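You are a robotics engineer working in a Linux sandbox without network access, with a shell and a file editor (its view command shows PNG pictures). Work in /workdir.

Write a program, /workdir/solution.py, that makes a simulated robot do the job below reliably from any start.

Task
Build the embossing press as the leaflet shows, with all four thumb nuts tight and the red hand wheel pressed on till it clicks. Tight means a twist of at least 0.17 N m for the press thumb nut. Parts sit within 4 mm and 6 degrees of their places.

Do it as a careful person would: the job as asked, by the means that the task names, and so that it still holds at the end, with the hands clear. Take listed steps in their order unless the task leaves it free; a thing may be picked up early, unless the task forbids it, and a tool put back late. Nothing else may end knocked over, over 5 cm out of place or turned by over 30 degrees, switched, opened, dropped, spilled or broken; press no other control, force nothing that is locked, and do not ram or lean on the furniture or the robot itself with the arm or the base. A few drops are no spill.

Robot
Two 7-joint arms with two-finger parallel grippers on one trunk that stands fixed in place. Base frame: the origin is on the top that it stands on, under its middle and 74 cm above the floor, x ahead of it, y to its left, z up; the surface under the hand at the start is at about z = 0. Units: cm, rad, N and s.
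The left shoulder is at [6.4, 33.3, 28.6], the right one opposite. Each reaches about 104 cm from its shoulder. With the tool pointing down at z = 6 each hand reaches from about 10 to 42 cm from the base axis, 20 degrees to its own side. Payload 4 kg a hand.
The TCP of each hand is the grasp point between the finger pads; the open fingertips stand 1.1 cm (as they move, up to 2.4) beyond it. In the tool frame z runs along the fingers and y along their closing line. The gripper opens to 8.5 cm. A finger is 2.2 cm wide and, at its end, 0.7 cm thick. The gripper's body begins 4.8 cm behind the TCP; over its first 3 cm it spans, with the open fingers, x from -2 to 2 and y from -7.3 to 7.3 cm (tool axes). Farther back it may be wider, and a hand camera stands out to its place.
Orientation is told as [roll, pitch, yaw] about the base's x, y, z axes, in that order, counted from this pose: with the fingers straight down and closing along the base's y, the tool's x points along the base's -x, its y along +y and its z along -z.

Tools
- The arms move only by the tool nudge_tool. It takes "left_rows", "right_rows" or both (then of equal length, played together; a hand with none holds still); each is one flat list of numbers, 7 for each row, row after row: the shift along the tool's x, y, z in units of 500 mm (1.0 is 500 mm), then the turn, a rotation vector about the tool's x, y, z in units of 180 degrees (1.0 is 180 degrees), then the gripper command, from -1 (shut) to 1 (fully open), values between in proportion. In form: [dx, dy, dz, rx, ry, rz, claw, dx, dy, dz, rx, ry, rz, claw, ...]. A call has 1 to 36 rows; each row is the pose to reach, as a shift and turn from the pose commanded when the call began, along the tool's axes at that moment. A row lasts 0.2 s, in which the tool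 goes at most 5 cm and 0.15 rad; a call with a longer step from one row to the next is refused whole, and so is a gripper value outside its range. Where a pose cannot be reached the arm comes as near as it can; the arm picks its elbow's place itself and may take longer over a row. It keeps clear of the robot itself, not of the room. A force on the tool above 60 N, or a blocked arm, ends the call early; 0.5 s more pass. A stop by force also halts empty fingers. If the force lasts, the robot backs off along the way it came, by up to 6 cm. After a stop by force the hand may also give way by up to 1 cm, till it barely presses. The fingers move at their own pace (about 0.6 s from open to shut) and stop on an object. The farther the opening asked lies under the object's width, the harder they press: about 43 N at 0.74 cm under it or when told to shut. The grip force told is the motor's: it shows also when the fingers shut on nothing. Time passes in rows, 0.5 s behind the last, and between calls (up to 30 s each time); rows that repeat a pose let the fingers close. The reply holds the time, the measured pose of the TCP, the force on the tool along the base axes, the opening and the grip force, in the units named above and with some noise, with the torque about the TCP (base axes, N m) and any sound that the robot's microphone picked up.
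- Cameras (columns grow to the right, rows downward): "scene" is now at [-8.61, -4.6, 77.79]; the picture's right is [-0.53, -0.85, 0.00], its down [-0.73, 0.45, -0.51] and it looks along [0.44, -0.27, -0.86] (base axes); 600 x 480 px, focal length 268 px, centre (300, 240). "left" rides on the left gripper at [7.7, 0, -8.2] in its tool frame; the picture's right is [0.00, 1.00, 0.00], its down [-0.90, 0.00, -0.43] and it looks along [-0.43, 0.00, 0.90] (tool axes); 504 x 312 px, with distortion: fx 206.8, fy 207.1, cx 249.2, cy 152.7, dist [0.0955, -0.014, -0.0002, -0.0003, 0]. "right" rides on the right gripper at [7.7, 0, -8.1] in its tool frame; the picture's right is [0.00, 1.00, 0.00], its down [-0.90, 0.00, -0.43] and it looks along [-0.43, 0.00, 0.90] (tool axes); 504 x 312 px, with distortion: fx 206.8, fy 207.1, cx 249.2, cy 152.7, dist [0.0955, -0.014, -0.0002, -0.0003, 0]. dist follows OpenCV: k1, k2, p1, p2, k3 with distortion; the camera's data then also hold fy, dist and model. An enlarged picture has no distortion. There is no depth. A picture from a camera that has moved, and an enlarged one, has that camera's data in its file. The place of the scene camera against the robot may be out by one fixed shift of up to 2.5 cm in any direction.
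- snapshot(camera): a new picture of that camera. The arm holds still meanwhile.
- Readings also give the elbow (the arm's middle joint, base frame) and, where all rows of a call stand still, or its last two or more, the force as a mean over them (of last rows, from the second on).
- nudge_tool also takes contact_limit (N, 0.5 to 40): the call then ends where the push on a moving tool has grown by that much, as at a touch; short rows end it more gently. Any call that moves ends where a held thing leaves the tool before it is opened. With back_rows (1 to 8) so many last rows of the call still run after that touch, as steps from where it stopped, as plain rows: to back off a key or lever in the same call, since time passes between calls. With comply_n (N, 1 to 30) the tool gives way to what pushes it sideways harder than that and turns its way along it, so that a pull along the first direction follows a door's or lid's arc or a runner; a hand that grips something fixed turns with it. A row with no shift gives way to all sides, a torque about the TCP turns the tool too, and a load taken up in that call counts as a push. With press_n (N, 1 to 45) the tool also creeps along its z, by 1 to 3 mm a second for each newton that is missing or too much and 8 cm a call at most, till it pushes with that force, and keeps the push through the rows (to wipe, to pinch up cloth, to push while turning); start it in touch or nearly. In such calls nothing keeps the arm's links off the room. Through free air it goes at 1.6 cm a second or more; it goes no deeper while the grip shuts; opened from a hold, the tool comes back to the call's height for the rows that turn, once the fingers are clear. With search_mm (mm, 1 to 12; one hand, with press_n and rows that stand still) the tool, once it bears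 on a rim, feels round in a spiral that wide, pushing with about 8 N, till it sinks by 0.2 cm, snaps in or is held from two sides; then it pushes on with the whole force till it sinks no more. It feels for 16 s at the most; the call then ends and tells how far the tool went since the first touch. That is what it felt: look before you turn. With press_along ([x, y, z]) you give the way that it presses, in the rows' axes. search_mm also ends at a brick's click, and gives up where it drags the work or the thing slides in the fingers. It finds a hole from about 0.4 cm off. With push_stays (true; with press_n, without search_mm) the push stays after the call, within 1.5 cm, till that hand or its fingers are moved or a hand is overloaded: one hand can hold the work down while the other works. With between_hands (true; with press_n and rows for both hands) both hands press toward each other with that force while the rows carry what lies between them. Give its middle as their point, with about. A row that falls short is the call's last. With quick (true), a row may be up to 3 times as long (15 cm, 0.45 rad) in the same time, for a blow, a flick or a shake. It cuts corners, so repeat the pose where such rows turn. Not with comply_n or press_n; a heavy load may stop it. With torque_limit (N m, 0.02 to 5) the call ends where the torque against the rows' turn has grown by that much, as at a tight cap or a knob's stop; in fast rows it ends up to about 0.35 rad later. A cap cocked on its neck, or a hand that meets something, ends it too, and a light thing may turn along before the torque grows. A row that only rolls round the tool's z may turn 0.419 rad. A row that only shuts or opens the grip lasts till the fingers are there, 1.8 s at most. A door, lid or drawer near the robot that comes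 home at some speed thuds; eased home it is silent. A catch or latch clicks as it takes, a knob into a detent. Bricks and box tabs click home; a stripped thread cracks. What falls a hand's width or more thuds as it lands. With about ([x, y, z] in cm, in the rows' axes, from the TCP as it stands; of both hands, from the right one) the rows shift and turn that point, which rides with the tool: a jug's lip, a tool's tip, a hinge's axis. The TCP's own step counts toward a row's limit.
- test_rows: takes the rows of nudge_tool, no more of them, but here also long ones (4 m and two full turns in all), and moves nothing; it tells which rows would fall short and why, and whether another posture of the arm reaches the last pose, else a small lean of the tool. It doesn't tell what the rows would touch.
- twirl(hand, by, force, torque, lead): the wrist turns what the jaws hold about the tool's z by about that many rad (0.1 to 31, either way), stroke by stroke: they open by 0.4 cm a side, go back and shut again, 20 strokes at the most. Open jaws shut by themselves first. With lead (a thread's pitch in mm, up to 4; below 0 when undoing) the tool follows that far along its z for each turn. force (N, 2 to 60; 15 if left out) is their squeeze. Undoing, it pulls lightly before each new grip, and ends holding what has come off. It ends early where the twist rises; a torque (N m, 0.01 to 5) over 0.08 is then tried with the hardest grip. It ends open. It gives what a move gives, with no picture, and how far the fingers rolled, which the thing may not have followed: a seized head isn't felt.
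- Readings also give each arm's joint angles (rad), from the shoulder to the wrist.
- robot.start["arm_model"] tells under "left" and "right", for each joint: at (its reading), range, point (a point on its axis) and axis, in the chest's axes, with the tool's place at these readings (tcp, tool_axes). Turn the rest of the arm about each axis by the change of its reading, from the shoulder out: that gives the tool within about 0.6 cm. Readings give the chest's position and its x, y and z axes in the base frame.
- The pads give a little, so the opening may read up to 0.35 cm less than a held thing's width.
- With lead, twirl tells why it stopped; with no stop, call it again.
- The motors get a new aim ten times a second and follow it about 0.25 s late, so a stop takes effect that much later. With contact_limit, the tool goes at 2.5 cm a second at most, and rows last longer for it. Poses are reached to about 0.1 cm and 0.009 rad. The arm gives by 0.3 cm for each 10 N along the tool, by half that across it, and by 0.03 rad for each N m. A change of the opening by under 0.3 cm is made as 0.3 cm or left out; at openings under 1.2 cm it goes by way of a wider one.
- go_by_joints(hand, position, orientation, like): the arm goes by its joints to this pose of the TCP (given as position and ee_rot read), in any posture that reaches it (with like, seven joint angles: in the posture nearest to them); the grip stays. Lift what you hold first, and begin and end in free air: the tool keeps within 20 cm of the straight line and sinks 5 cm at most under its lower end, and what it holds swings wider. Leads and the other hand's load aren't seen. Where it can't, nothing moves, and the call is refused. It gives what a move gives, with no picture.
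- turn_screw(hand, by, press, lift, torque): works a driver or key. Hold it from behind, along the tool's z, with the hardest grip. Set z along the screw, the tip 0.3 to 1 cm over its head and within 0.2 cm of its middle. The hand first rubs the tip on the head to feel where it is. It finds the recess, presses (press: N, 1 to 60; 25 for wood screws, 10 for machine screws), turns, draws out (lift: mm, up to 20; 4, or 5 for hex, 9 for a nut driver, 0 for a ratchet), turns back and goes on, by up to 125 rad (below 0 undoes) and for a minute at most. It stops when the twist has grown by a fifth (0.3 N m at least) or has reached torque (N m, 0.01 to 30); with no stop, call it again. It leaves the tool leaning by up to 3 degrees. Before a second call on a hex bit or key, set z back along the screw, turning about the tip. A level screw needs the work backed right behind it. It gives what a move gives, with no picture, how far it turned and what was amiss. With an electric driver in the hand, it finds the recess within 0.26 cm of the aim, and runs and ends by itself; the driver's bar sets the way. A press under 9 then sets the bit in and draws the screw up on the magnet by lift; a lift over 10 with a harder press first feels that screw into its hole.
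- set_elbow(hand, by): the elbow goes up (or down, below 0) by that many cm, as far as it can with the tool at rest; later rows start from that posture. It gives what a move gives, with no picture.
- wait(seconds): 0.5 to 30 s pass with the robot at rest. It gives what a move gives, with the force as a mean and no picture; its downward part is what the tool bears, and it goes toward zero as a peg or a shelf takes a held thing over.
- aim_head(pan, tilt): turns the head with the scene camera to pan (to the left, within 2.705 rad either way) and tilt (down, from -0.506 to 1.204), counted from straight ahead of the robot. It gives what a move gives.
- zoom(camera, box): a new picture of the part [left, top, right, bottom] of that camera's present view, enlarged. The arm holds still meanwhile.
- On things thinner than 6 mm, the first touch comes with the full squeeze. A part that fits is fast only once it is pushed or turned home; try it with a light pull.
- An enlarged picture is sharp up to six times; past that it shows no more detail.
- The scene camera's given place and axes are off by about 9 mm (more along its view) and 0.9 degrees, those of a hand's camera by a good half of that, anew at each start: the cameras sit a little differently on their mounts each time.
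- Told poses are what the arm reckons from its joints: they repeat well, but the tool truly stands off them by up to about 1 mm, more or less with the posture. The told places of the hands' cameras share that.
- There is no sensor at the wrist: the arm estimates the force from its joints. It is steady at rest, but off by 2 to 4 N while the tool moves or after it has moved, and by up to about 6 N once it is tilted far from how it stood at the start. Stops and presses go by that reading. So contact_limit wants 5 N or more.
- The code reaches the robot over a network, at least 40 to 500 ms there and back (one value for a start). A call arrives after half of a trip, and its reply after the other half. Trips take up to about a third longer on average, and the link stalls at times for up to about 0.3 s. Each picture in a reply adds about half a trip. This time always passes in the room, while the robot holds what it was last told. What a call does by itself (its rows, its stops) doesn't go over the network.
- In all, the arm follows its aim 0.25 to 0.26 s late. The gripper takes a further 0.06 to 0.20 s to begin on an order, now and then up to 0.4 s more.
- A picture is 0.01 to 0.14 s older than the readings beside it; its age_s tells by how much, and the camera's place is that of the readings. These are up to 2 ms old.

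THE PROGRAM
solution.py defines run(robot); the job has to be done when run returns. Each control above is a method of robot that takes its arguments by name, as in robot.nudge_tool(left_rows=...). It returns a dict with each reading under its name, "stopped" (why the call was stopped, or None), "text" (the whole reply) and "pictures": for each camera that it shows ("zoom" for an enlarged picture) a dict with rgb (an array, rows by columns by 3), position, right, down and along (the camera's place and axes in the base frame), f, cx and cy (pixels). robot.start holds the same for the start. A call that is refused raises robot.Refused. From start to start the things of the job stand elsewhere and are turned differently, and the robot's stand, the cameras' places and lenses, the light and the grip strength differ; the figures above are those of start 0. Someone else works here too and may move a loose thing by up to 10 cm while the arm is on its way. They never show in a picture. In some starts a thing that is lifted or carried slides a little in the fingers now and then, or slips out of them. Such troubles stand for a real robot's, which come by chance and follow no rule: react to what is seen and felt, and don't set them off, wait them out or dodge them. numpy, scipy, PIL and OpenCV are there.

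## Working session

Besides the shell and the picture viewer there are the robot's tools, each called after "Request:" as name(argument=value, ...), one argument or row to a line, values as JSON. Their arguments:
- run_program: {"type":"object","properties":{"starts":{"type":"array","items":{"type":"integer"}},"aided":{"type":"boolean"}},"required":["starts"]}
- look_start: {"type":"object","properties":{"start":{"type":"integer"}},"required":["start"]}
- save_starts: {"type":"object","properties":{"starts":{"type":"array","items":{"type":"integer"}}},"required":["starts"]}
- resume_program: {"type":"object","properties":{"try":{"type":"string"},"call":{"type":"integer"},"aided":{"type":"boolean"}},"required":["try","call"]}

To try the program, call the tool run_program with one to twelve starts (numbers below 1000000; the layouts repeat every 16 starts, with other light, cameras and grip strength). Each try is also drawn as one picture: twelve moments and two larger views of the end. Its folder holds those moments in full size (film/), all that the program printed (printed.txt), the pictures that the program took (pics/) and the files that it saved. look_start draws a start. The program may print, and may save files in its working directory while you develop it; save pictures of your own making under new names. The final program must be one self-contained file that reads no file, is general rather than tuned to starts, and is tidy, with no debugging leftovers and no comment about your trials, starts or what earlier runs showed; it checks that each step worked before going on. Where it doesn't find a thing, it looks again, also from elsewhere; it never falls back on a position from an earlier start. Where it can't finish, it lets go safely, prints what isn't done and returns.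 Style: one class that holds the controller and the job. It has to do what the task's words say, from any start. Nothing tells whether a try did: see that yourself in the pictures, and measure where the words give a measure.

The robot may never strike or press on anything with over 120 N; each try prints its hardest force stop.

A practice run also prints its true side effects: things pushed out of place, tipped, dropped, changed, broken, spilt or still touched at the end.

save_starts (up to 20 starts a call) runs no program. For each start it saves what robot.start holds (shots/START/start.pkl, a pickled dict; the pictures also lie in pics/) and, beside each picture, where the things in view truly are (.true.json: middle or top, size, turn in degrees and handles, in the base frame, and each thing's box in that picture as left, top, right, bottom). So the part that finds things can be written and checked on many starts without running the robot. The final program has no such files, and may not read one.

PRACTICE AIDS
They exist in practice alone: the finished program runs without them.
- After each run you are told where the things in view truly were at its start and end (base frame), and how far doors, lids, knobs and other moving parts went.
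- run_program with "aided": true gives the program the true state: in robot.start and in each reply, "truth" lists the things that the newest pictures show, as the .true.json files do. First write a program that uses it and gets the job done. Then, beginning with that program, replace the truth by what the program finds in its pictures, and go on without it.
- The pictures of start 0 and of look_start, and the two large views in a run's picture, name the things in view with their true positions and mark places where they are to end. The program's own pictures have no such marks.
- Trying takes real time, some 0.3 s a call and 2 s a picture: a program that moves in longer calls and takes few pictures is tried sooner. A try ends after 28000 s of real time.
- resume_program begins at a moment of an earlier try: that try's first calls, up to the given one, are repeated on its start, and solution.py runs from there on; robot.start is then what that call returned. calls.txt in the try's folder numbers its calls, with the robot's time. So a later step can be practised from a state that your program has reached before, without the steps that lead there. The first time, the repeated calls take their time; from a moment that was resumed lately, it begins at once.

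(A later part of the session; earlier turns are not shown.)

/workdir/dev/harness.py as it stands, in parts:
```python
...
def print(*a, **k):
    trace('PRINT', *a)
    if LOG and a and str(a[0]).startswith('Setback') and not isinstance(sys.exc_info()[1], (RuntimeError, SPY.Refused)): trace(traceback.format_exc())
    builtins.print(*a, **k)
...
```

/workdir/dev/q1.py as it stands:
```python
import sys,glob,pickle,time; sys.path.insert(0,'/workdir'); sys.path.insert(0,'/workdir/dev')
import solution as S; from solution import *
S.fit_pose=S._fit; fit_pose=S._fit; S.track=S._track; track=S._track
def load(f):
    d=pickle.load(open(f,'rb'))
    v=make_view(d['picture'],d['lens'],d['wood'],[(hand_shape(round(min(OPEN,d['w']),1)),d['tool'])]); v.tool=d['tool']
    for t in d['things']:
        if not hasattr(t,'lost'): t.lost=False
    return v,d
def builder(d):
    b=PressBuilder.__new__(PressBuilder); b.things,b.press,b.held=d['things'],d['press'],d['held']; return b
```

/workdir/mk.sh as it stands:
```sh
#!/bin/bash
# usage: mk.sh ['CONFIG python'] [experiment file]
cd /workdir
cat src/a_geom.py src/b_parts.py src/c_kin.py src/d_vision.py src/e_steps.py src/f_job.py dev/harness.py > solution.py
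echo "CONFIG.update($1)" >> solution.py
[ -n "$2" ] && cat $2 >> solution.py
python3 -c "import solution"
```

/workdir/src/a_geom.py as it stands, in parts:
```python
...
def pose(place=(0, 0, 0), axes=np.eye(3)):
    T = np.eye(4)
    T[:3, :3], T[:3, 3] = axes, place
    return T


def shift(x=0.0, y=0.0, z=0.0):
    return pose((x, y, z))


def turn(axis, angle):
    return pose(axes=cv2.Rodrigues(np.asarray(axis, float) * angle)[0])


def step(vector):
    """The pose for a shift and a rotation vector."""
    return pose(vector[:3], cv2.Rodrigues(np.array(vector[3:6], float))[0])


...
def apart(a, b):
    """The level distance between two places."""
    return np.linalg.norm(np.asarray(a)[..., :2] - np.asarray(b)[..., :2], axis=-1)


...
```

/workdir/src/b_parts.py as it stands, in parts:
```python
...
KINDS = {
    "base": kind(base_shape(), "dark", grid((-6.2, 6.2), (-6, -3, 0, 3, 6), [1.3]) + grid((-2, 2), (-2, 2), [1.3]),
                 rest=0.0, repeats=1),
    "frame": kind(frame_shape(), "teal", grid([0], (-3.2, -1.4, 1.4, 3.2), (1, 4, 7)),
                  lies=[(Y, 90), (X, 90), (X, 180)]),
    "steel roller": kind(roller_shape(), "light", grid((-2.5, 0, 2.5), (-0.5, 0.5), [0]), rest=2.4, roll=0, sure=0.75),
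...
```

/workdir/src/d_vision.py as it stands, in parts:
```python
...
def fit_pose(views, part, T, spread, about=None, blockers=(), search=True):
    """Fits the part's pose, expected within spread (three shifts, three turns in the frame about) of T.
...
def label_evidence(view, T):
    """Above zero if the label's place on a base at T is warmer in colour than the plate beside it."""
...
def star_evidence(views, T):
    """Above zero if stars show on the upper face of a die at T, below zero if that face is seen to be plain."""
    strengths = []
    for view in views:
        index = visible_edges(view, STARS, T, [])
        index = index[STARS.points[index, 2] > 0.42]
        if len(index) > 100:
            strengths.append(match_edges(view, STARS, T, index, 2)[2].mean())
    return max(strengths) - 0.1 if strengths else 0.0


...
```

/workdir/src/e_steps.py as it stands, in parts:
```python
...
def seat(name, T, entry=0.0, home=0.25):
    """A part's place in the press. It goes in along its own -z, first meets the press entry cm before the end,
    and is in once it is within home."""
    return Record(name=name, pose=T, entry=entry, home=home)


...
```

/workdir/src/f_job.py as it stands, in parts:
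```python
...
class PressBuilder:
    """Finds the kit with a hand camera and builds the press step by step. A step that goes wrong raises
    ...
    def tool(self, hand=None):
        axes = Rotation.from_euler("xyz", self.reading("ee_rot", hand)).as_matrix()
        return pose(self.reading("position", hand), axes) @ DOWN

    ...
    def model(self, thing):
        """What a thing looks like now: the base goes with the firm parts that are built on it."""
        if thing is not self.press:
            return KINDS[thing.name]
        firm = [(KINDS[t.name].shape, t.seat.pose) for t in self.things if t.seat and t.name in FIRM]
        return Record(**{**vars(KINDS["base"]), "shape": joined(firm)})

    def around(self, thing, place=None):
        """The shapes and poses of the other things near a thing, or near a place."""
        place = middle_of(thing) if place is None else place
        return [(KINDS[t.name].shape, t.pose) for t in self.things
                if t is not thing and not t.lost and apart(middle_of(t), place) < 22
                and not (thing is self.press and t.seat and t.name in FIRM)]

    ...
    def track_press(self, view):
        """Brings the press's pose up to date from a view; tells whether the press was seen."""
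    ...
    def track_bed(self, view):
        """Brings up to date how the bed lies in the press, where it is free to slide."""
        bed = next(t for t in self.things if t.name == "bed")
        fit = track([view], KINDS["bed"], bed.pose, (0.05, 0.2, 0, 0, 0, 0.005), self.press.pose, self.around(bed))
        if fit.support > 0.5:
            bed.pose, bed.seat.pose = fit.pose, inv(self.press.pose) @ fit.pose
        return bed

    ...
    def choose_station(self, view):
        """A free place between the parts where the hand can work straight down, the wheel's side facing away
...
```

```bash
cd /workdir && sed -i 's/return max(strengths) - 0.1 if/return max(strengths) - 0.3 if/' src/d_vision.py && ./mk.sh "keep=True" && cat > dev/q5.py <<'E'
from q1 import *
for run in sorted(glob.glob('/workdir/runs/019*')):
    for f in sorted(glob.glob(run+'/view_*.pkl')):
        d=pickle.load(open(f,'rb'))
        if not d['held'] or d['held'].name not in('bed','die'): continue
        v,d=load(f); b=builder(d); T=b.press.pose; b.held.pose=v.tool@b.held.in_hand
        out=[]
        for sc,se in((1,False),(1,True),(4,True)):
            g=fit_pose([v],b.model(b.press),T,sc*np.array((0.2,0.2,0.05,0.002,0.002,0.02)),T@shift(z=10),b.around(b.press),se); out.append(f'{g.support:.2f} {g.step[:2].round(2)}')
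        if b.held.name=='die':
            b.track_press(v); out.append(str(b.track_bed(v).seat.pose[:2,3].round(2)))
        print(f[-22:-4],b.held.name,' | '.join(out))
E
cd dev && time python3 q5.py
cat > q6.py <<'E'
from q1 import *
import re
for run in sorted(glob.glob('/workdir/runs/019*')):
    st=[pickle.load(open(f,'rb')) for f in sorted(glob.glob(run+'/state_*.pkl'))[:1]][0]
    fs=sorted(glob.glob(run+'/view_*.pkl')); v,d=load(fs[7])
    b=PressBuilder.__new__(PressBuilder); b.__dict__.update(st); b.foot=b.arm.foot*(1,1,0)
    T=b.choose_station(v); lab=sum(label_evidence(w,P)-label_evidence(w,P@turn(Z,np.pi)) for w in (load(f)[0] for f in fs[1:7]) for P in [fit_pose([w],KINDS['base'],b.press.pose,(0.7,0.7,0.7,0.02,0.02,0.03)).pose])
    print(run[-7:],T[:2,3].round(1),apart(T[:3,3],b.foot).round(1),'old',st['station'][:2,3].round(1),'label',round(lab,2))
E
python3 q6.py
```

```text
_start48/view_0161 bed 0.84 [-0.05 -0.06] | 0.84 [-0.05 -0.06] | 0.86 [-0.05 -0.02]
_start48/view_0165 bed 0.85 [ 0.01 -0.1 ] | 0.86 [ 0.  -0.1] | 0.76 [ 0.81 -0.08]
_start48/view_0187 die 0.83 [ 0.02 -0.23] | 0.83 [ 0.02 -0.23] | 0.82 [ 0.01 -0.22] | [0.01 0.08]
_start48/view_0191 die 0.80 [-0.02  0.02] | 0.80 [-0.02  0.02] | 0.80 [-0.02  0.02] | [0.01 0.03]
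_start50/view_0189 bed 0.86 [ 0.05 -0.05] | 0.86 [ 0.05 -0.05] | 0.88 [ 0.05 -0.04]
_start50/view_0193 bed 0.93 [-0.01 -0.09] | 0.93 [-0.01 -0.09] | 0.92 [-0.02 -0.1 ]
_start50/view_0215 die 0.85 [-0.05  0.16] | 0.85 [-0.05  0.16] | 0.85 [-0.06  0.16] | [ 0.04 -0.11]
_start50/view_0219 die 0.77 [-0.01  0.  ] | 0.77 [-0.01  0.  ] | 0.77 [-0.01  0.  ] | [ 0.04 -0.13]
_start51/view_0183 bed 0.81 [-0.03 -0.05] | 0.81 [-0.03 -0.05] | 0.83 [-0.03 -0.01]
_start51/view_0187 bed 0.89 [ 0.04 -0.08] | 0.78 [ 0.23 -0.07] | 0.77 [0.2  0.04]
_start52/view_0152 bed 0.83 [-0.03  0.02] | 0.83 [-0.03  0.02] | 0.84 [-0.03  0.02]
_start52/view_0156 bed 0.84 [ 0.   -0.02] | 0.84 [ 0.   -0.02] | 0.84 [ 0.01 -0.02]
_start52/view_0178 die 0.80 [0. 0.] | 0.80 [0. 0.] | 0.83 [-0.01  0.01] | [0.04 0.05]
_start52/view_0182 die 0.82 [0.   0.06] | 0.82 [0.   0.06] | 0.83 [0.02 0.06] | [ 0.   -0.08]
_start53/view_0170 bed 0.67 [ 0.04 -0.06] | 0.68 [ 0.04 -0.06] | 0.68 [ 0.16 -0.07]
_start53/view_0174 bed 0.81 [0.08 0.  ] | 0.63 [ 0.01 -0.  ] | 0.26 [-0.28 -0.96]
_start55/view_0167 bed 0.88 [-0.02 -0.01] | 0.88 [-0.02 -0.01] | 0.91 [-0.02  0.  ]
_start55/view_0171 bed 0.95 [ 0.01 -0.06] | 0.95 [ 0.01 -0.06] | 0.95 [ 0.02 -0.05]
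_start55/view_0193 die 0.86 [-0.01  0.09] | 0.86 [-0.01  0.09] | 0.87 [-0.01  0.09] | [ 0.05 -0.21]
_start55/view_0197 die 0.79 [0.   0.01] | 0.79 [0.   0.01] | 0.82 [-0.    0.02] | [ 0.05 -0.25]
start48 [ 35.3 -40.5] 30.3 old [ 35.3 -40.5] label 0.56
start49 [ 35.5 -38.4] 30.0 old [ 35.5 -38.4] label 0.85
start50 [ 35.7 -37.6] 30.1 old [ 35.7 -37.6] label 0.49
start51 [ 32.6 -43.2] 28.4 old [ 30.6 -41.2] label 0.63
start52 [43.8 25.1] 38.6 old [43.8 25.1] label 0.6
start53 [ 34.4 -42.8] 30.1 old [ 34.4 -42.8] label -0.8
start54 [ 35.9 -36.4] 30.1 old [ 35.9 -36.4] label 0.57
start55 [ 35.3 -39.3] 30.0 old [ 35.3 -39.3] label 0.6
real	0m27.229s
user	0m19.050s
sys	0m0.314s
```

Request:
run_program(
  starts=[56,57,58,59,60,61,62,63,64,65,66,67],
)

```text
start 56: the program ran to its end; ended at 1608 s after 540 calls; force stops 0; side effects: none; picture: runs/020_start56/film.png
truly, at the start (base frame, cm): embossing press base middle [29.4, -38.7, 6.3], turned -132.0 degrees; teal side frame middle [20.5, -70.3, 5.0], turned 88.0 degrees; orange pressure block middle [18.3, -57.2, 1.7], turned 88.0 degrees; teal side frame middle [20.6, -64.8, 5.0], turned 88.0 degrees; orange pressure block middle [23.8, -57.4, 1.7], turned 88.0 degrees; steel roller middle [30.2, -63.1, 2.4], turned 104.0 degrees; black drive roller middle [37.7, -63.2, 2.4], turned -101.0 degrees; white press bed middle [35.4, -19.4, 1.9], turned 90.0 degrees; brass star die middle [40.9, -12.1, 1.6], turned 90.0 degrees; teal top plate middle [21.4, -16.2, 2.1], turned 90.0 degrees; press thumb nut middle [19.8, -4.9, 1.3], turned 90.0 degrees; press thumb nut middle [25.6, -4.9, 1.3], turned 90.0 degrees; press thumb nut middle [31.4, -4.8, 1.3], turned 90.0 degrees; press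 thumb nut middle [37.2, -4.8, 1.3], turned 90.0 degrees; red hand wheel middle [32.4, -11.4, 1.7], turned 90.0 degrees; press roller tray middle [29.2, -63.0, 0.9], turned 88.0 degrees
truly, at the end (base frame, cm): embossing press base middle [35.4, -39.5, 6.3], turned -103.0 degrees; teal side frame middle [34.5, -43.4, 5.8], turned 77.0 degrees; orange pressure block middle [34.5, -43.4, 9.0], turned 77.0 degrees; teal side frame middle [36.3, -35.5, 5.8], turned 77.0 degrees; steel roller middle [35.4, -39.4, 3.3], turned -13.0 degrees; white press bed middle [35.2, -39.4, 5.3], turned -103.0 degrees; brass star die middle [30.3, -38.2, 5.5], turned 77.0 degrees; teal top plate middle [35.4, -39.4, 11.6], turned 77.0 degrees; press thumb nut middle [38.9, -36.1, 11.6], turned -10.0 degrees; press thumb nut middle [31.9, -42.9, 11.6], turned -12.0 degrees; press thumb nut middle [33.8, -34.9, 11.6], turned 23.0 degrees; press thumb nut middle [37.0, -44.0, 11.6], turned -15.0 degrees; red hand wheel middle [33.9, -45.9, 7.3], turned 167.0 degrees; press roller tray middle [29.2, -63.0, 0.9], turned 88.0 degrees; press bed tray middle [30.9, -12.6, 0.8], turned 90.0 degrees; iron type holder middle [6.0, -64.0, 1.1], turned 90.0 degrees
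The press is built.

start 57: the program ran to its end; ended at 2768 s after 1130 calls; force stops 0; side effects: none; picture: runs/020_start57/film.png
truly, at the start (base frame, cm): embossing press base middle [20.5, -39.2, 6.3], turned -14.0 degrees; teal side frame middle [19.5, -70.8, 5.0], turned 92.0 degrees; teal side frame middle [19.4, -65.3, 5.0], turned 92.0 degrees; orange pressure block middle [22.1, -57.7, 1.7], turned 92.0 degrees; steel roller middle [28.8, -62.9, 2.4], turned 108.0 degrees; black drive roller middle [36.3, -62.6, 2.4], turned -98.0 degrees; white press bed middle [33.8, -19.1, 1.9], turned 98.0 degrees; brass star die middle [38.3, -11.2, 1.6], turned 98.0 degrees; teal top plate middle [19.5, -17.7, 2.1], turned 98.0 degrees; press thumb nut middle [16.5, -6.7, 1.3], turned 98.0 degrees; press thumb nut middle [22.2, -5.9, 1.3], turned 98.0 degrees; press thumb nut middle [28.0, -5.2, 1.3], turned 98.0 degrees; press thumb nut middle [33.7, -4.4, 1.3], turned 98.0 degrees; red hand wheel middle [29.7, -11.6, 1.7], turned 98.0 degrees; press roller tray middle [27.8, -63.0, 0.9], turned 92.0 degrees; press bed tray middle [28.4, -13.0, 0.8], turned 98.0 degrees
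truly, at the end (base frame, cm): embossing press base middle [35.7, -38.9, 6.3], turned -102.0 degrees; teal side frame middle [34.9, -42.8, 5.8], turned 78.0 degrees; orange pressure block middle [34.9, -42.8, 9.0], turned 78.0 degrees; teal side frame middle [36.6, -34.8, 5.8], turned 78.0 degrees; steel roller middle [35.7, -38.8, 3.3], turned -12.0 degrees; white press bed middle [35.7, -38.8, 5.3], turned -102.0 degrees; brass star die middle [30.7, -37.8, 5.5], turned 78.0 degrees; teal top plate middle [35.7, -38.8, 11.6], turned 78.0 degrees; press thumb nut middle [39.1, -35.4, 11.6], turned -8.0 degrees; press thumb nut middle [32.3, -42.3, 11.6], turned -5.0 degrees; press thumb nut middle [34.0, -34.3, 11.6], turned 20.0 degrees; press thumb nut middle [37.4, -43.4, 11.6], turned -2.0 degrees; red hand wheel middle [34.3, -45.3, 7.3], turned 168.0 degrees; press roller tray middle [27.8, -63.0, 0.9], turned 92.0 degrees; press bed tray middle [28.4, -13.0, 0.8], turned 98.0 degrees; iron type holder middle [6.0, -64.0, 1.1], turned 90.0 degrees
Setback: the fingers met something on the way to the top plate.
Setback: the nut did not go in.
The press is built.

start 58: the program ran to its end; ended at 1860 s after 657 calls; force stops 0; side effects: none; picture: runs/020_start58/film.png
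truly, at the start (base frame, cm): embossing press base middle [19.7, -40.4, 6.3], turned 0.0 degrees; teal side frame middle [21.5, -73.9, 5.0], turned 86.0 degrees; orange pressure block middle [19.8, -60.8, 1.7], turned 86.0 degrees; teal side frame middle [21.8, -68.4, 5.0], turned 86.0 degrees; orange pressure block middle [25.3, -61.1, 1.7], turned 86.0 degrees; steel roller middle [31.4, -67.0, 2.4], turned 102.0 degrees; black drive roller middle [38.9, -67.4, 2.4], turned -103.0 degrees; white press bed middle [31.5, -20.6, 1.9], turned 85.0 degrees; brass star die middle [37.6, -13.8, 1.6], turned 85.0 degrees; teal top plate middle [17.8, -16.1, 2.1], turned 85.0 degrees; press thumb nut middle [17.3, -4.7, 1.3], turned 85.0 degrees; press thumb nut middle [23.1, -5.2, 1.3], turned 85.0 degrees; press thumb nut middle [28.9, -5.7, 1.3], turned 85.0 degrees; press thumb nut middle [34.7, -6.2, 1.3], turned 85.0 degrees; red hand wheel middle [29.2, -12.4, 1.7], turned 85.0 degrees; iron type holder middle [6.0, -64.0, 1.1], turned 90.0 degrees
truly, at the end (base frame, cm): embossing press base middle [34.7, -42.2, 6.3], turned -107.0 degrees; teal side frame middle [33.5, -46.1, 5.8], turned 73.0 degrees; orange pressure block middle [33.5, -46.1, 9.0], turned 73.0 degrees; teal side frame middle [35.8, -38.3, 5.8], turned 73.0 degrees; steel roller middle [34.7, -42.1, 3.3], turned 163.0 degrees; white press bed middle [34.6, -42.2, 5.3], turned -106.0 degrees; brass star die middle [29.7, -40.8, 5.5], turned 74.0 degrees; teal top plate middle [34.7, -42.3, 11.6], turned 73.0 degrees; press thumb nut middle [38.3, -39.1, 11.6], turned -37.0 degrees; press thumb nut middle [31.0, -45.4, 11.6], turned -19.0 degrees; press thumb nut middle [36.0, -46.9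, 11.6], turned -16.0 degrees; press thumb nut middle [33.4, -37.6, 11.6], turned 15.0 degrees; red hand wheel middle [32.7, -48.5, 7.3], turned 163.0 degrees; press roller tray middle [30.4, -67.0, 0.9], turned 86.0 degrees; press bed tray middle [27.6, -13.4, 0.8], turned 85.0 degrees; iron type holder middle [6.0, -64.0, 1.1], turned 90.0 degrees
Setback: the arm did not arrive.
Setback: the jaws missed the nut.
The press is built.

start 59: the program ran to its end; ended at 1868 s after 635 calls; force stops 0; side effects: none; picture: runs/020_start59/film.png
truly, at the start (base frame, cm): embossing press base middle [23.9, -36.4, 6.3], turned 126.0 degrees; teal side frame middle [21.1, -73.2, 5.0], turned 88.0 degrees; orange pressure block middle [19.1, -60.1, 1.7], turned 88.0 degrees; teal side frame middle [21.3, -67.7, 5.0], turned 88.0 degrees; orange pressure block middle [24.6, -60.3, 1.7], turned 88.0 degrees; steel roller middle [30.9, -66.1, 2.4], turned 104.0 degrees; black drive roller middle [38.4, -66.2, 2.4], turned -102.0 degrees; white press bed middle [31.3, -18.1, 1.9], turned 92.0 degrees; brass star die middle [36.6, -10.7, 1.6], turned 92.0 degrees; teal top plate middle [17.2, -15.2, 2.1], turned 92.0 degrees; press thumb nut middle [15.4, -4.0, 1.3], turned 92.0 degrees; press thumb nut middle [21.2, -3.8, 1.3], turned 92.0 degrees; press thumb nut middle [27.0, -3.6, 1.3], turned 92.0 degrees; press thumb nut middle [32.8, -3.5, 1.3], turned 92.0 degrees; red hand wheel middle [28.1, -10.2, 1.7], turned 92.0 degrees; press roller tray middle [29.9, -66.0, 0.9], turned 88.0 degrees
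truly, at the end (base frame, cm): embossing press base middle [35.7, -37.0, 6.3], turned -98.0 degrees; teal side frame middle [35.1, -41.0, 5.8], turned 82.0 degrees; orange pressure block middle [35.1, -41.0, 9.0], turned 82.0 degrees; teal side frame middle [36.2, -32.9, 5.8], turned 82.0 degrees; steel roller middle [35.7, -36.9, 3.3], turned -8.0 degrees; white press bed middle [35.6, -37.0, 5.3], turned -98.0 degrees; brass star die middle [30.6, -36.3, 5.5], turned 82.0 degrees; teal top plate middle [35.7, -37.0, 11.6], turned 82.0 degrees; press thumb nut middle [38.8, -33.3, 11.6], turned 3.0 degrees; press thumb nut middle [32.5, -40.7, 11.6], turned -19.0 degrees; press thumb nut middle [37.7, -41.4, 11.6], turned -6.0 degrees; press thumb nut middle [33.6, -32.6, 11.6], turned 33.0 degrees; red hand wheel middle [34.7, -43.5, 7.3], turned 172.0 degrees; press roller tray middle [29.8, -66.0, 0.9], turned 88.0 degrees; press bed tray middle [26.6, -11.5, 0.8], turned 92.0 degrees; iron type holder middle [6.0, -64.0, 1.1], turned 90.0 degrees
Setback: the jaws missed the nut.
The press is built.

start 60: the program ran to its end; ended at 1995 s after 756 calls; force stops 0; side effects: none; picture: runs/020_start60/film.png
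truly, at the start (base frame, cm): embossing press base middle [24.8, -39.9, 6.3], turned 32.0 degrees; teal side frame middle [19.7, -73.7, 5.0], turned 88.0 degrees; orange pressure block middle [17.6, -60.6, 1.7], turned 88.0 degrees; teal side frame middle [19.9, -68.2, 5.0], turned 88.0 degrees; orange pressure block middle [23.1, -60.7, 1.7], turned 88.0 degrees; steel roller middle [29.4, -66.4, 2.4], turned 104.0 degrees; black drive roller middle [36.9, -66.6, 2.4], turned -101.0 degrees; white press bed middle [31.1, -20.7, 1.9], turned 83.0 degrees; brass star die middle [37.5, -14.2, 1.6], turned 83.0 degrees; teal top plate middle [17.7, -15.7, 2.1], turned 83.0 degrees; press thumb nut middle [17.6, -4.3, 1.3], turned 83.0 degrees; press thumb nut middle [23.3, -5.0, 1.3], turned 83.0 degrees; press thumb nut middle [29.1, -5.7, 1.3], turned 83.0 degrees; press thumb nut middle [34.8, -6.5, 1.3], turned 83.0 degrees; red hand wheel middle [29.2, -12.4, 1.7], turned 83.0 degrees; press bed tray middle [27.5, -13.4, 0.8], turned 83.0 degrees
truly, at the end (base frame, cm): embossing press base middle [35.1, -41.6, 6.3], turned -106.0 degrees; teal side frame middle [34.0, -45.5, 5.8], turned 74.0 degrees; orange pressure block middle [34.0, -45.5, 9.0], turned 73.0 degrees; teal side frame middle [36.3, -37.7, 5.8], turned 73.0 degrees; steel roller middle [35.1, -41.6, 3.3], turned -16.0 degrees; white press bed middle [35.2, -41.6, 5.3], turned -106.0 degrees; brass star die middle [30.3, -40.2, 5.5], turned 74.0 degrees; teal top plate middle [35.1, -41.5, 11.6], turned 74.0 degrees; press thumb nut middle [38.8, -38.4, 11.6], turned -22.0 degrees; press thumb nut middle [31.5, -44.8, 11.6], turned -22.0 degrees; press thumb nut middle [36.5, -46.3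, 11.6], turned -32.0 degrees; press thumb nut middle [33.8, -36.9, 11.6], turned 14.0 degrees; red hand wheel middle [33.3, -47.9, 7.3], turned 163.0 degrees; press roller tray middle [28.4, -66.4, 0.9], turned 88.0 degrees; press bed tray middle [27.5, -13.4, 0.8], turned 83.0 degrees; iron type holder middle [6.0, -64.0, 1.1], turned 90.0 degrees
Setback: the top plate did not go in.
The press is built.

start 61: the program ran to its end; ended at 2145 s after 864 calls; force stops 0; side effects: none; picture: runs/020_start61/film.png
truly, at the start (base frame, cm): embossing press base middle [24.3, -38.6, 6.3], turned -90.0 degrees; teal side frame middle [19.3, -71.3, 5.0], turned 83.0 degrees; orange pressure block middle [23.9, -58.8, 1.7], turned 83.0 degrees; steel roller middle [29.7, -65.1, 2.4], turned 99.0 degrees; black drive roller middle [37.1, -65.9, 2.4], turned -107.0 degrees; white press bed middle [29.8, -19.4, 1.9], turned 76.0 degrees; brass star die middle [36.9, -13.7, 1.6], turned 76.0 degrees; teal top plate middle [17.0, -12.7, 2.1], turned 76.0 degrees; press thumb nut middle [18.4, -1.4, 1.3], turned 76.0 degrees; press thumb nut middle [24.0, -2.8, 1.3], turned 76.0 degrees; press thumb nut middle [29.6, -4.3, 1.3], turned 76.0 degrees; press thumb nut middle [35.2, -5.7, 1.3], turned 76.0 degrees; red hand wheel middle [28.9, -10.9, 1.7], turned 76.0 degrees; press roller tray middle [28.7, -64.9, 0.9], turned 83.0 degrees; press bed tray middle [27.1, -11.7, 0.8], turned 76.0 degrees
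truly, at the end (base frame, cm): embossing press base middle [35.5, -40.5, 6.3], turned -105.0 degrees; teal side frame middle [34.5, -44.6, 5.8], turned 75.0 degrees; orange pressure block middle [34.5, -44.5, 9.0], turned 75.0 degrees; teal side frame middle [36.6, -36.6, 5.8], turned 75.0 degrees; steel roller middle [35.5, -40.7, 3.3], turned -15.0 degrees; white press bed middle [35.5, -40.5, 5.3], turned -105.0 degrees; brass star die middle [30.6, -39.2, 5.5], turned 75.0 degrees; teal top plate middle [35.4, -40.6, 11.6], turned 75.0 degrees; press thumb nut middle [39.0, -37.3, 11.6], turned -26.0 degrees; press thumb nut middle [31.9, -43.8, 11.6], turned -28.0 degrees; press thumb nut middle [36.9, -45.2, 11.6], turned -19.0 degrees; press thumb nut middle [34.0, -35.9, 11.6], turned 0.0 degrees; red hand wheel middle [33.8, -46.9, 7.3], turned 165.0 degrees; press roller tray middle [28.7, -64.9, 0.9], turned 83.0 degrees; press bed tray middle [27.1, -11.7, 0.8], turned 76.0 degrees; iron type holder middle [6.0, -64.0, 1.1], turned 90.0 degrees
The press is built.

start 62: the program ran to its end; ended at 1780 s after 558 calls; force stops 0; side effects: none; picture: runs/020_start62/film.png
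truly, at the start (base frame, cm): embossing press base middle [23.7, -31.1, 6.3], turned 165.0 degrees; teal side frame middle [25.3, -61.1, 5.0], turned 97.0 degrees; orange pressure block middle [27.4, -53.3, 1.7], turned 97.0 degrees; steel roller middle [34.5, -58.0, 2.4], turned 112.0 degrees; black drive roller middle [41.9, -57.1, 2.4], turned -93.0 degrees; white press bed middle [39.8, -10.0, 1.9], turned 94.0 degrees; brass star die middle [44.7, -2.3, 1.6], turned 94.0 degrees; teal top plate middle [25.6, -7.7, 2.1], turned 94.0 degrees; press thumb nut middle [23.3, 3.5, 1.3], turned 94.0 degrees; press thumb nut middle [29.0, 3.9, 1.3], turned 94.0 degrees; press thumb nut middle [34.8, 4.3, 1.3], turned 94.0 degrees; press thumb nut middle [40.6, 4.7, 1.3], turned 94.0 degrees; red hand wheel middle [36.2, -2.2, 1.7], turned 94.0 degrees; press roller tray middle [33.5, -58.2, 0.9], turned 97.0 degrees; press bed tray middle [34.8, -3.5, 0.8], turned 94.0 degrees
truly, at the end (base frame, cm): embossing press base middle [35.6, -28.1, 6.3], turned -81.0 degrees; teal side frame middle [36.3, -32.1, 5.8], turned 99.0 degrees; orange pressure block middle [36.3, -32.1, 9.0], turned 99.0 degrees; teal side frame middle [35.0, -24.0, 5.8], turned 99.0 degrees; steel roller middle [35.6, -28.0, 3.3], turned 9.0 degrees; black drive roller middle [35.8, -29.1, 7.3], turned 9.0 degrees; white press bed middle [35.5, -28.1, 5.3], turned -81.0 degrees; brass star die middle [30.5, -29.0, 5.5], turned 99.0 degrees; teal top plate middle [35.6, -28.1, 11.6], turned 99.0 degrees; press thumb nut middle [33.7, -32.5, 11.6], turned 15.0 degrees; press thumb nut middle [32.4, -24.4, 11.6], turned 22.0 degrees; press thumb nut middle [38.8, -31.7, 11.6], turned 24.0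 degrees; press thumb nut middle [37.5, -23.6, 11.6], turned 35.0 degrees; red hand wheel middle [36.7, -34.6, 7.3], turned -171.0 degrees; press bed tray middle [34.8, -3.5, 0.8], turned 94.0 degrees; press roller tray middle [33.5, -58.2, 0.9], turned 97.0 degrees
Setback: the frame slipped out of the fingers.
The press is built.

start 63: the program ran to its end; ended at 1814 s after 561 calls; force stops 0; side effects: none; picture: runs/020_start63/film.png
truly, at the start (base frame, cm): embossing press base middle [32.1, -32.0, 6.3], turned -154.0 degrees; teal side frame middle [24.7, -66.9, 5.0], turned 91.0 degrees; orange pressure block middle [22.1, -53.9, 1.7], turned 91.0 degrees; teal side frame middle [24.7, -61.4, 5.0], turned 91.0 degrees; orange pressure block middle [27.6, -53.8, 1.7], turned 91.0 degrees; steel roller middle [34.1, -59.2, 2.4], turned 106.0 degrees; black drive roller middle [41.6, -59.0, 2.4], turned -99.0 degrees; white press bed middle [37.3, -12.3, 1.9], turned 95.0 degrees; brass star die middle [42.1, -4.5, 1.6], turned 95.0 degrees; teal top plate middle [23.0, -10.3, 2.1], turned 95.0 degrees; press thumb nut middle [20.5, 0.8, 1.3], turned 95.0 degrees; press thumb nut middle [26.3, 1.4, 1.3], turned 95.0 degrees; press thumb nut middle [32.0, 1.9, 1.3], turned 95.0 degrees; press thumb nut middle [37.8, 2.4, 1.3], turned 95.0 degrees; red hand wheel middle [33.5, -4.6, 1.7], turned 95.0 degrees; iron type holder middle [11.0, -59.0, 1.1], turned 90.0 degrees
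truly, at the end (base frame, cm): embossing press base middle [36.2, -31.9, 6.3], turned -88.0 degrees; teal side frame middle [36.3, -36.0, 5.8], turned 92.0 degrees; orange pressure block middle [36.3, -36.0, 9.0], turned 92.0 degrees; teal side frame middle [36.0, -27.8, 5.8], turned 92.0 degrees; steel roller middle [36.2, -31.8, 3.3], turned -178.0 degrees; white press bed middle [36.1, -31.8, 5.3], turned -88.0 degrees; brass star die middle [31.0, -32.0, 5.5], turned 92.0 degrees; teal top plate middle [36.2, -31.9, 11.6], turned 92.0 degrees; press thumb nut middle [38.7, -27.7, 11.6], turned 11.0 degrees; press thumb nut middle [33.7, -36.1, 11.6], turned 10.0 degrees; press thumb nut middle [33.5, -27.9, 11.6], turned 43.0 degrees; press thumb nut middle [38.9, -35.9, 11.6], turned 19.0 degrees; red hand wheel middle [36.3, -38.4, 7.3], turned -179.0 degrees; press roller tray middle [33.1, -59.2, 0.9], turned 91.0 degrees; press bed tray middle [32.2, -5.9, 0.8], turned 95.0 degrees; roller handle middle [11.0, -8.9, 2.5], turned 90.0 degrees
Setback: the jaws missed the block.
The press is built.

start 64: the program ran to its end; ended at 1690 s after 602 calls; force stops 0; side effects: none; picture: runs/020_start64/film.png
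truly, at the start (base frame, cm): embossing press base middle [24.4, -40.5, 6.3], turned 169.0 degrees; teal side frame middle [21.2, -74.0, 5.0], turned 95.0 degrees; orange pressure block middle [17.6, -61.3, 1.7], turned 95.0 degrees; teal side frame middle [20.7, -68.5, 5.0], turned 95.0 degrees; orange pressure block middle [23.1, -60.8, 1.7], turned 95.0 degrees; steel roller middle [30.0, -65.7, 2.4], turned 111.0 degrees; black drive roller middle [37.5, -65.0, 2.4], turned -95.0 degrees; white press bed middle [30.6, -17.4, 1.9], turned 81.0 degrees; brass star die middle [37.1, -11.0, 1.6], turned 81.0 degrees; teal top plate middle [17.3, -12.0, 2.1], turned 81.0 degrees; press thumb nut middle [17.5, -0.6, 1.3], turned 81.0 degrees; press thumb nut middle [23.2, -1.5, 1.3], turned 81.0 degrees; press thumb nut middle [29.0, -2.3, 1.3], turned 81.0 degrees; press thumb nut middle [34.7, -3.2, 1.3], turned 81.0 degrees; red hand wheel middle [28.8, -9.0, 1.7], turned 81.0 degrees; press roller tray middle [29.0, -65.8, 0.9], turned 95.0 degrees
truly, at the end (base frame, cm): embossing press base middle [35.4, -40.0, 6.3], turned -106.0 degrees; teal side frame middle [34.2, -43.9, 5.8], turned 74.0 degrees; orange pressure block middle [34.2, -43.9, 9.0], turned 74.0 degrees; teal side frame middle [36.5, -36.0, 5.8], turned 74.0 degrees; steel roller middle [35.4, -39.9, 3.3], turned 164.0 degrees; white press bed middle [35.2, -40.0, 5.3], turned -105.0 degrees; brass star die middle [30.3, -38.6, 5.5], turned 75.0 degrees; teal top plate middle [35.3, -40.0, 11.6], turned 74.0 degrees; press thumb nut middle [39.0, -36.8, 11.6], turned -25.0 degrees; press thumb nut middle [31.8, -43.2, 11.6], turned -22.0 degrees; press thumb nut middle [36.8, -44.6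, 11.6], turned -14.0 degrees; press thumb nut middle [34.0, -35.3, 11.6], turned 11.0 degrees; red hand wheel middle [33.5, -46.3, 7.3], turned 164.0 degrees; press roller tray middle [29.0, -65.8, 0.9], turned 95.0 degrees; press bed tray middle [27.2, -10.0, 0.8], turned 81.0 degrees; iron type holder middle [6.0, -64.0, 1.1], turned 90.0 degrees
The press is built.

start 65: the program ran to its end; ended at 2373 s after 823 calls; force stops 0; side effects: none; picture: runs/020_start65/film.png
truly, at the start (base frame, cm): embossing press base middle [24.5, -36.4, 6.3], turned 22.0 degrees; teal side frame middle [21.7, -72.8, 5.0], turned 91.0 degrees; orange pressure block middle [18.9, -59.8, 1.7], turned 91.0 degrees; teal side frame middle [21.6, -67.3, 5.0], turned 91.0 degrees; orange pressure block middle [24.4, -59.7, 1.7], turned 91.0 degrees; steel roller middle [31.0, -65.1, 2.4], turned 107.0 degrees; black drive roller middle [38.5, -64.9, 2.4], turned -99.0 degrees; white press bed middle [28.9, -16.5, 1.9], turned 89.0 degrees; brass star die middle [34.5, -9.3, 1.6], turned 89.0 degrees; teal top plate middle [14.9, -13.0, 2.1], turned 89.0 degrees; press thumb nut middle [13.6, -1.7, 1.3], turned 89.0 degrees; press thumb nut middle [19.4, -1.8, 1.3], turned 89.0 degrees; press thumb nut middle [25.2, -1.9, 1.3], turned 89.0 degrees; press thumb nut middle [31.0, -1.9, 1.3], turned 89.0 degrees; red hand wheel middle [26.0, -8.5, 1.7], turned 89.0 degrees; iron type holder middle [6.0, -64.0, 1.1], turned 90.0 degrees
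truly, at the end (base frame, cm): embossing press base middle [35.2, -38.6, 6.3], turned -101.0 degrees; teal side frame middle [34.5, -42.7, 5.8], turned 79.0 degrees; orange pressure block middle [34.5, -42.6, 9.0], turned 79.0 degrees; teal side frame middle [36.1, -34.6, 5.8], turned 79.0 degrees; steel roller middle [35.3, -38.6, 3.3], turned 169.0 degrees; white press bed middle [35.3, -38.6, 5.3], turned -101.0 degrees; brass star die middle [30.3, -37.6, 5.5], turned 79.0 degrees; teal top plate middle [35.3, -38.6, 11.6], turned 79.0 degrees; press thumb nut middle [38.6, -35.1, 11.6], turned -3.0 degrees; press thumb nut middle [31.9, -42.2, 11.6], turned -32.0 degrees; press thumb nut middle [37.0, -43.1, 11.6], turned -1.0 degrees; press thumb nut middle [33.5, -34.1, 11.6], turned 24.0 degrees; red hand wheel middle [34.0, -45.1, 7.3], turned 169.0 degrees; press roller tray middle [30.1, -65.1, 0.9], turned 91.0 degrees; press bed tray middle [24.5, -9.7, 0.8], turned 89.0 degrees; iron type holder middle [6.0, -64.0, 1.1], turned 90.0 degrees
Setback: the arm fell short of a pose.
The press is built.

start 66: the program ran to its end; ended at 1780 s after 581 calls; force stops 0; side effects: none; picture: runs/020_start66/film.png
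truly, at the start (base frame, cm): embossing press base middle [27.7, -37.7, 6.3], turned -103.0 degrees; teal side frame middle [19.3, -70.4, 5.0], turned 87.0 degrees; orange pressure block middle [17.6, -57.3, 1.7], turned 87.0 degrees; teal side frame middle [19.6, -64.9, 5.0], turned 87.0 degrees; orange pressure block middle [23.0, -57.6, 1.7], turned 87.0 degrees; steel roller middle [29.2, -63.5, 2.4], turned 102.0 degrees; black drive roller middle [36.7, -63.8, 2.4], turned -103.0 degrees; white press bed middle [33.3, -16.0, 1.9], turned 87.0 degrees; brass star die middle [39.2, -8.9, 1.6], turned 87.0 degrees; teal top plate middle [19.5, -12.1, 2.1], turned 87.0 degrees; press thumb nut middle [18.5, -0.7, 1.3], turned 87.0 degrees; press thumb nut middle [24.3, -1.0, 1.3], turned 87.0 degrees; press thumb nut middle [30.1, -1.2, 1.3], turned 87.0 degrees; press thumb nut middle [35.9, -1.5, 1.3], turned 87.0 degrees; red hand wheel middle [30.7, -7.9, 1.7], turned 87.0 degrees; press roller tray middle [28.2, -63.4, 0.9], turned 87.0 degrees
truly, at the end (base frame, cm): embossing press base middle [35.8, -37.6, 6.3], turned -99.0 degrees; teal side frame middle [35.2, -41.6, 5.8], turned 81.0 degrees; orange pressure block middle [35.2, -41.6, 9.0], turned 81.0 degrees; teal side frame middle [36.5, -33.6, 5.8], turned 81.0 degrees; steel roller middle [35.9, -37.5, 3.3], turned 171.0 degrees; white press bed middle [35.6, -37.5, 5.3], turned -99.0 degrees; brass star die middle [30.6, -36.8, 5.5], turned 81.0 degrees; teal top plate middle [35.8, -37.6, 11.6], turned 81.0 degrees; press thumb nut middle [39.0, -34.0, 11.6], turned -13.0 degrees; press thumb nut middle [32.6, -41.2, 11.6], turned -33.0 degrees; press thumb nut middle [37.7, -42.1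, 11.6], turned -12.0 degrees; press thumb nut middle [33.9, -33.1, 11.6], turned 21.0 degrees; red hand wheel middle [34.8, -44.1, 7.3], turned 171.0 degrees; press roller tray middle [28.2, -63.4, 0.9], turned 87.0 degrees; press bed tray middle [29.2, -9.0, 0.8], turned 87.0 degrees; iron type holder middle [6.0, -64.0, 1.1], turned 90.0 degrees
The press is built.

start 67: the program ran to its end; ended at 2289 s after 902 calls; force stops 0; side effects: none; picture: runs/020_start67/film.png
truly, at the start (base frame, cm): embossing press base middle [26.6, -41.2, 6.3], turned 107.0 degrees; teal side frame middle [21.6, -72.5, 5.0], turned 90.0 degrees; orange pressure block middle [19.0, -59.5, 1.7], turned 90.0 degrees; teal side frame middle [21.5, -67.0, 5.0], turned 90.0 degrees; orange pressure block middle [24.5, -59.5, 1.7], turned 90.0 degrees; steel roller middle [31.0, -65.0, 2.4], turned 106.0 degrees; black drive roller middle [38.5, -64.8, 2.4], turned -100.0 degrees; white press bed middle [32.7, -21.9, 1.9], turned 91.0 degrees; brass star die middle [38.0, -14.5, 1.6], turned 91.0 degrees; teal top plate middle [18.6, -18.9, 2.1], turned 91.0 degrees; press thumb nut middle [16.9, -7.7, 1.3], turned 91.0 degrees; press thumb nut middle [22.7, -7.5, 1.3], turned 91.0 degrees; press thumb nut middle [28.5, -7.4, 1.3], turned 91.0 degrees; press thumb nut middle [34.3, -7.3, 1.3], turned 91.0 degrees; red hand wheel middle [29.5, -14.0, 1.7], turned 91.0 degrees; iron type holder middle [6.0, -64.0, 1.1], turned 90.0 degrees
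truly, at the end (base frame, cm): embossing press base middle [35.5, -41.0, 6.3], turned -106.0 degrees; teal side frame middle [34.4, -45.0, 5.8], turned 74.0 degrees; orange pressure block middle [34.4, -45.0, 9.0], turned 74.0 degrees; teal side frame middle [36.6, -37.1, 5.8], turned 75.0 degrees; steel roller middle [35.5, -41.0, 3.3], turned 164.0 degrees; white press bed middle [35.4, -40.9, 5.3], turned -106.0 degrees; brass star die middle [30.5, -39.5, 5.5], turned 75.0 degrees; teal top plate middle [35.5, -41.0, 11.6], turned 74.0 degrees; press thumb nut middle [39.1, -37.8, 11.6], turned -34.0 degrees; press thumb nut middle [31.9, -44.3, 11.6], turned -12.0 degrees; press thumb nut middle [36.9, -45.7, 11.6], turned -2.0 degrees; press thumb nut middle [34.1, -36.4, 11.6], turned 13.0 degrees; red hand wheel middle [33.7, -47.3, 7.3], turned 164.0 degrees; press roller tray middle [30.0, -65.0, 0.9], turned 90.0 degrees; press bed tray middle [28.0, -15.2, 0.8], turned 91.0 degrees; iron type holder middle [6.0, -64.0, 1.1], turned 90.0 degrees
Setback: the nut did not go in.
The press is built.
```

```bash
cd /workdir && cat > dev/logs.py <<'E'
import sys,glob,re,collections
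out=collections.defaultdict(list)
for f in sorted(glob.glob(f'/workdir/runs/{sys.argv[1]}*/log.txt')):
    s=f.split('start')[1].split('/')[0]
    for l in open(f):
        m=re.search(r' lower (.*?) (True|False) (\d+) (.*)',l)
        if m:
            h=m[4].split()
            out[m[1]].append(h[-1] if m[3]=='0' else f'[{s}]{m[3]}@{h[0]}>{h[-1]}'+('!' if m[2]=='False' else ''))
for k,v in out.items():
    clean=[float(x) for x in v if x[0]!='[']
    print(f'{k}: {len(clean)} direct ({min(clean,default=0):.2f}..{max(clean,default=0):.2f}) |',' '.join(x for x in v if x[0]=='[' and (len(sys.argv)<3 or '!' in x or int(re.search(r'\](\d+)@',x)[1])>=int(sys.argv[2]))))
E
python3 dev/logs.py 020; grep -h "twirl" runs/020*/log.txt | sed -E 's/^ *[0-9]+ +[0-9.]+ //; s/[0-9]+\.[0-9]+/N/; s/strokes: [0-9]+//' | sort | uniq -c; grep -h "#" runs/020*/log.txt | grep -v twirl | sed -E 's/^ *[0-9]+ +[0-9.]+ //; s/[0-9]+(\.[0-9]+)?/N/g' | sort | uniq -c; grep -h "pushed\|bed at" runs/020_start5[67]/log.txt
```

```text
frame: 11 direct (-0.06..0.03) | [56]5@11.13>-0.02 [57]3@9.17>0.01 [57]2@9.15>0.04 [58]5@11.12>0.01 [59]1@9.17>-0.04 [59]4@11.14>-0.02 [60]1@9.13>-0.02 [62]1@9.12>0.00 [63]3@11.10>-0.01 [65]5@9.15>-0.02 [66]3@6.14>0.03 [67]5@9.17>0.04
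steel roller: 12 direct (0.03..0.15) | 
bed: 12 direct (0.02..0.19) | 
die: 12 direct (-0.09..0.10) | 
drive roller: 11 direct (-0.07..0.03) | [61]4@3.13>0.03
block: 10 direct (-0.11..0.03) | [56]5@1.82>-0.23 [57]6@1.88>1.93! [57]19@1.80>-0.25 [58]5@1.92>-0.07 [59]3@1.75>-0.22 [59]5@1.88>-0.14 [61]6@1.89>2.04! [61]10@1.92>-0.25 [61]6@1.98>1.99! [61]16@1.96>2.07! [61]8@1.86>-0.21 [62]4@1.85>-0.21 [62]4@1.93>-0.06 [63]2@0.71>-0.11 [65]5@1.92>-0.22 [65]3@2.02>-0.03 [66]6@0.82>0.78! [66]5@0.73>-0.08 [66]3@1.85>-0.19
top plate: 0 direct (0.00..0.00) | [56]4@0.39>-0.03 [57]6@0.36>0.37! [57]16@0.37>0.37! [57]2@0.46>-0.03 [58]8@2.41>0.36! [58]4@0.43>-0.05 [59]10@2.32>0.31! [59]4@0.39>-0.08 [60]6@0.40>0.37! [60]16@0.41>0.35! [60]28@0.40>0.35! [60]1@0.38>-0.04 [61]7@2.38>0.39! [61]5@0.41>-0.00 [62]3@0.30>-0.05 [63]4@0.32>-0.07 [64]10@2.32>0.30! [64]5@0.37>-0.05 [65]1@0.39>0.03 [66]6@0.41>0.01 [67]8@2.31>0.30! [67]4@0.48>-0.06
nut: 28 direct (0.38..0.62) | [57]6@1.55>1.52! [57]16@1.45>1.45! [57]28@1.38>1.39! [57]6@1.34>1.32! [57]15@1.32>0.53 [57]6@1.47>0.44 [57]6@1.36>1.33! [57]6@1.35>0.33 [58]2@1.32>0.33 [59]1@1.41>0.91 [59]1@1.33>0.34 [60]6@1.26>1.26! [60]11@1.28>0.27 [61]6@1.27>1.28! [61]9@1.27>0.31 [61]6@1.34>1.34! [61]10@1.33>0.34 [61]6@1.32>1.31! [61]10@1.28>0.28 [64]2@1.59>0.57 [64]6@1.26>1.25! [64]7@1.25>0.23 [65]6@1.25>1.26! [65]16@1.26>1.26! [65]24@1.30>0.29 [65]4@1.29>0.31 [66]1@1.37>0.34 [66]1@1.34>0.33 [66]1@1.47>0.48 [67]6@1.17>1.19! [67]16@1.14>1.12! [67]28@1.11>1.09! [67]6@1.19>1.18! [67]7@1.13>0.13 [67]6@1.22>1.21! [67]7@1.19>0.17 [67]6@1.16>1.13! [67]8@1.15>0.14
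wheel: 9 direct (-0.12..0.22) | [56]2@1.77>0.22 [57]6@1.80>1.83! [57]1@1.73>0.22 [58]1@1.43>-0.08
     96 # twirl | fingers rolled: N / 
     48 # twirl | fingers rolled: N /  / stopped: the twist at the wrist rose to the torque asked for
     12 # nudge_tool | heard: snap
      1 # nudge_tool | right hand out of reach, approached as far as the arm can: row N (row N: the arm would meet the robot's body; short by N cm and N rad)
      1 # nudge_tool | row N: the held thing left the tool
 201  391.5   bed at [-0.03 -0.22]
 205  396.8   bed at [-0.04 -0.27]
 243  453.1   bed at [-0.04 -0.17]
 536 1600.8   pushed 26 [24.89 -1.47 -2.3 ]
 291  698.4   bed at [ 0.  -0.18]
 295  705.2   bed at [-0.01 -0.2 ]
 333  775.0   bed at [-0.03 -0.06]
1126 2759.3   pushed 26 [26.01 -5.13 5.1 ]
```

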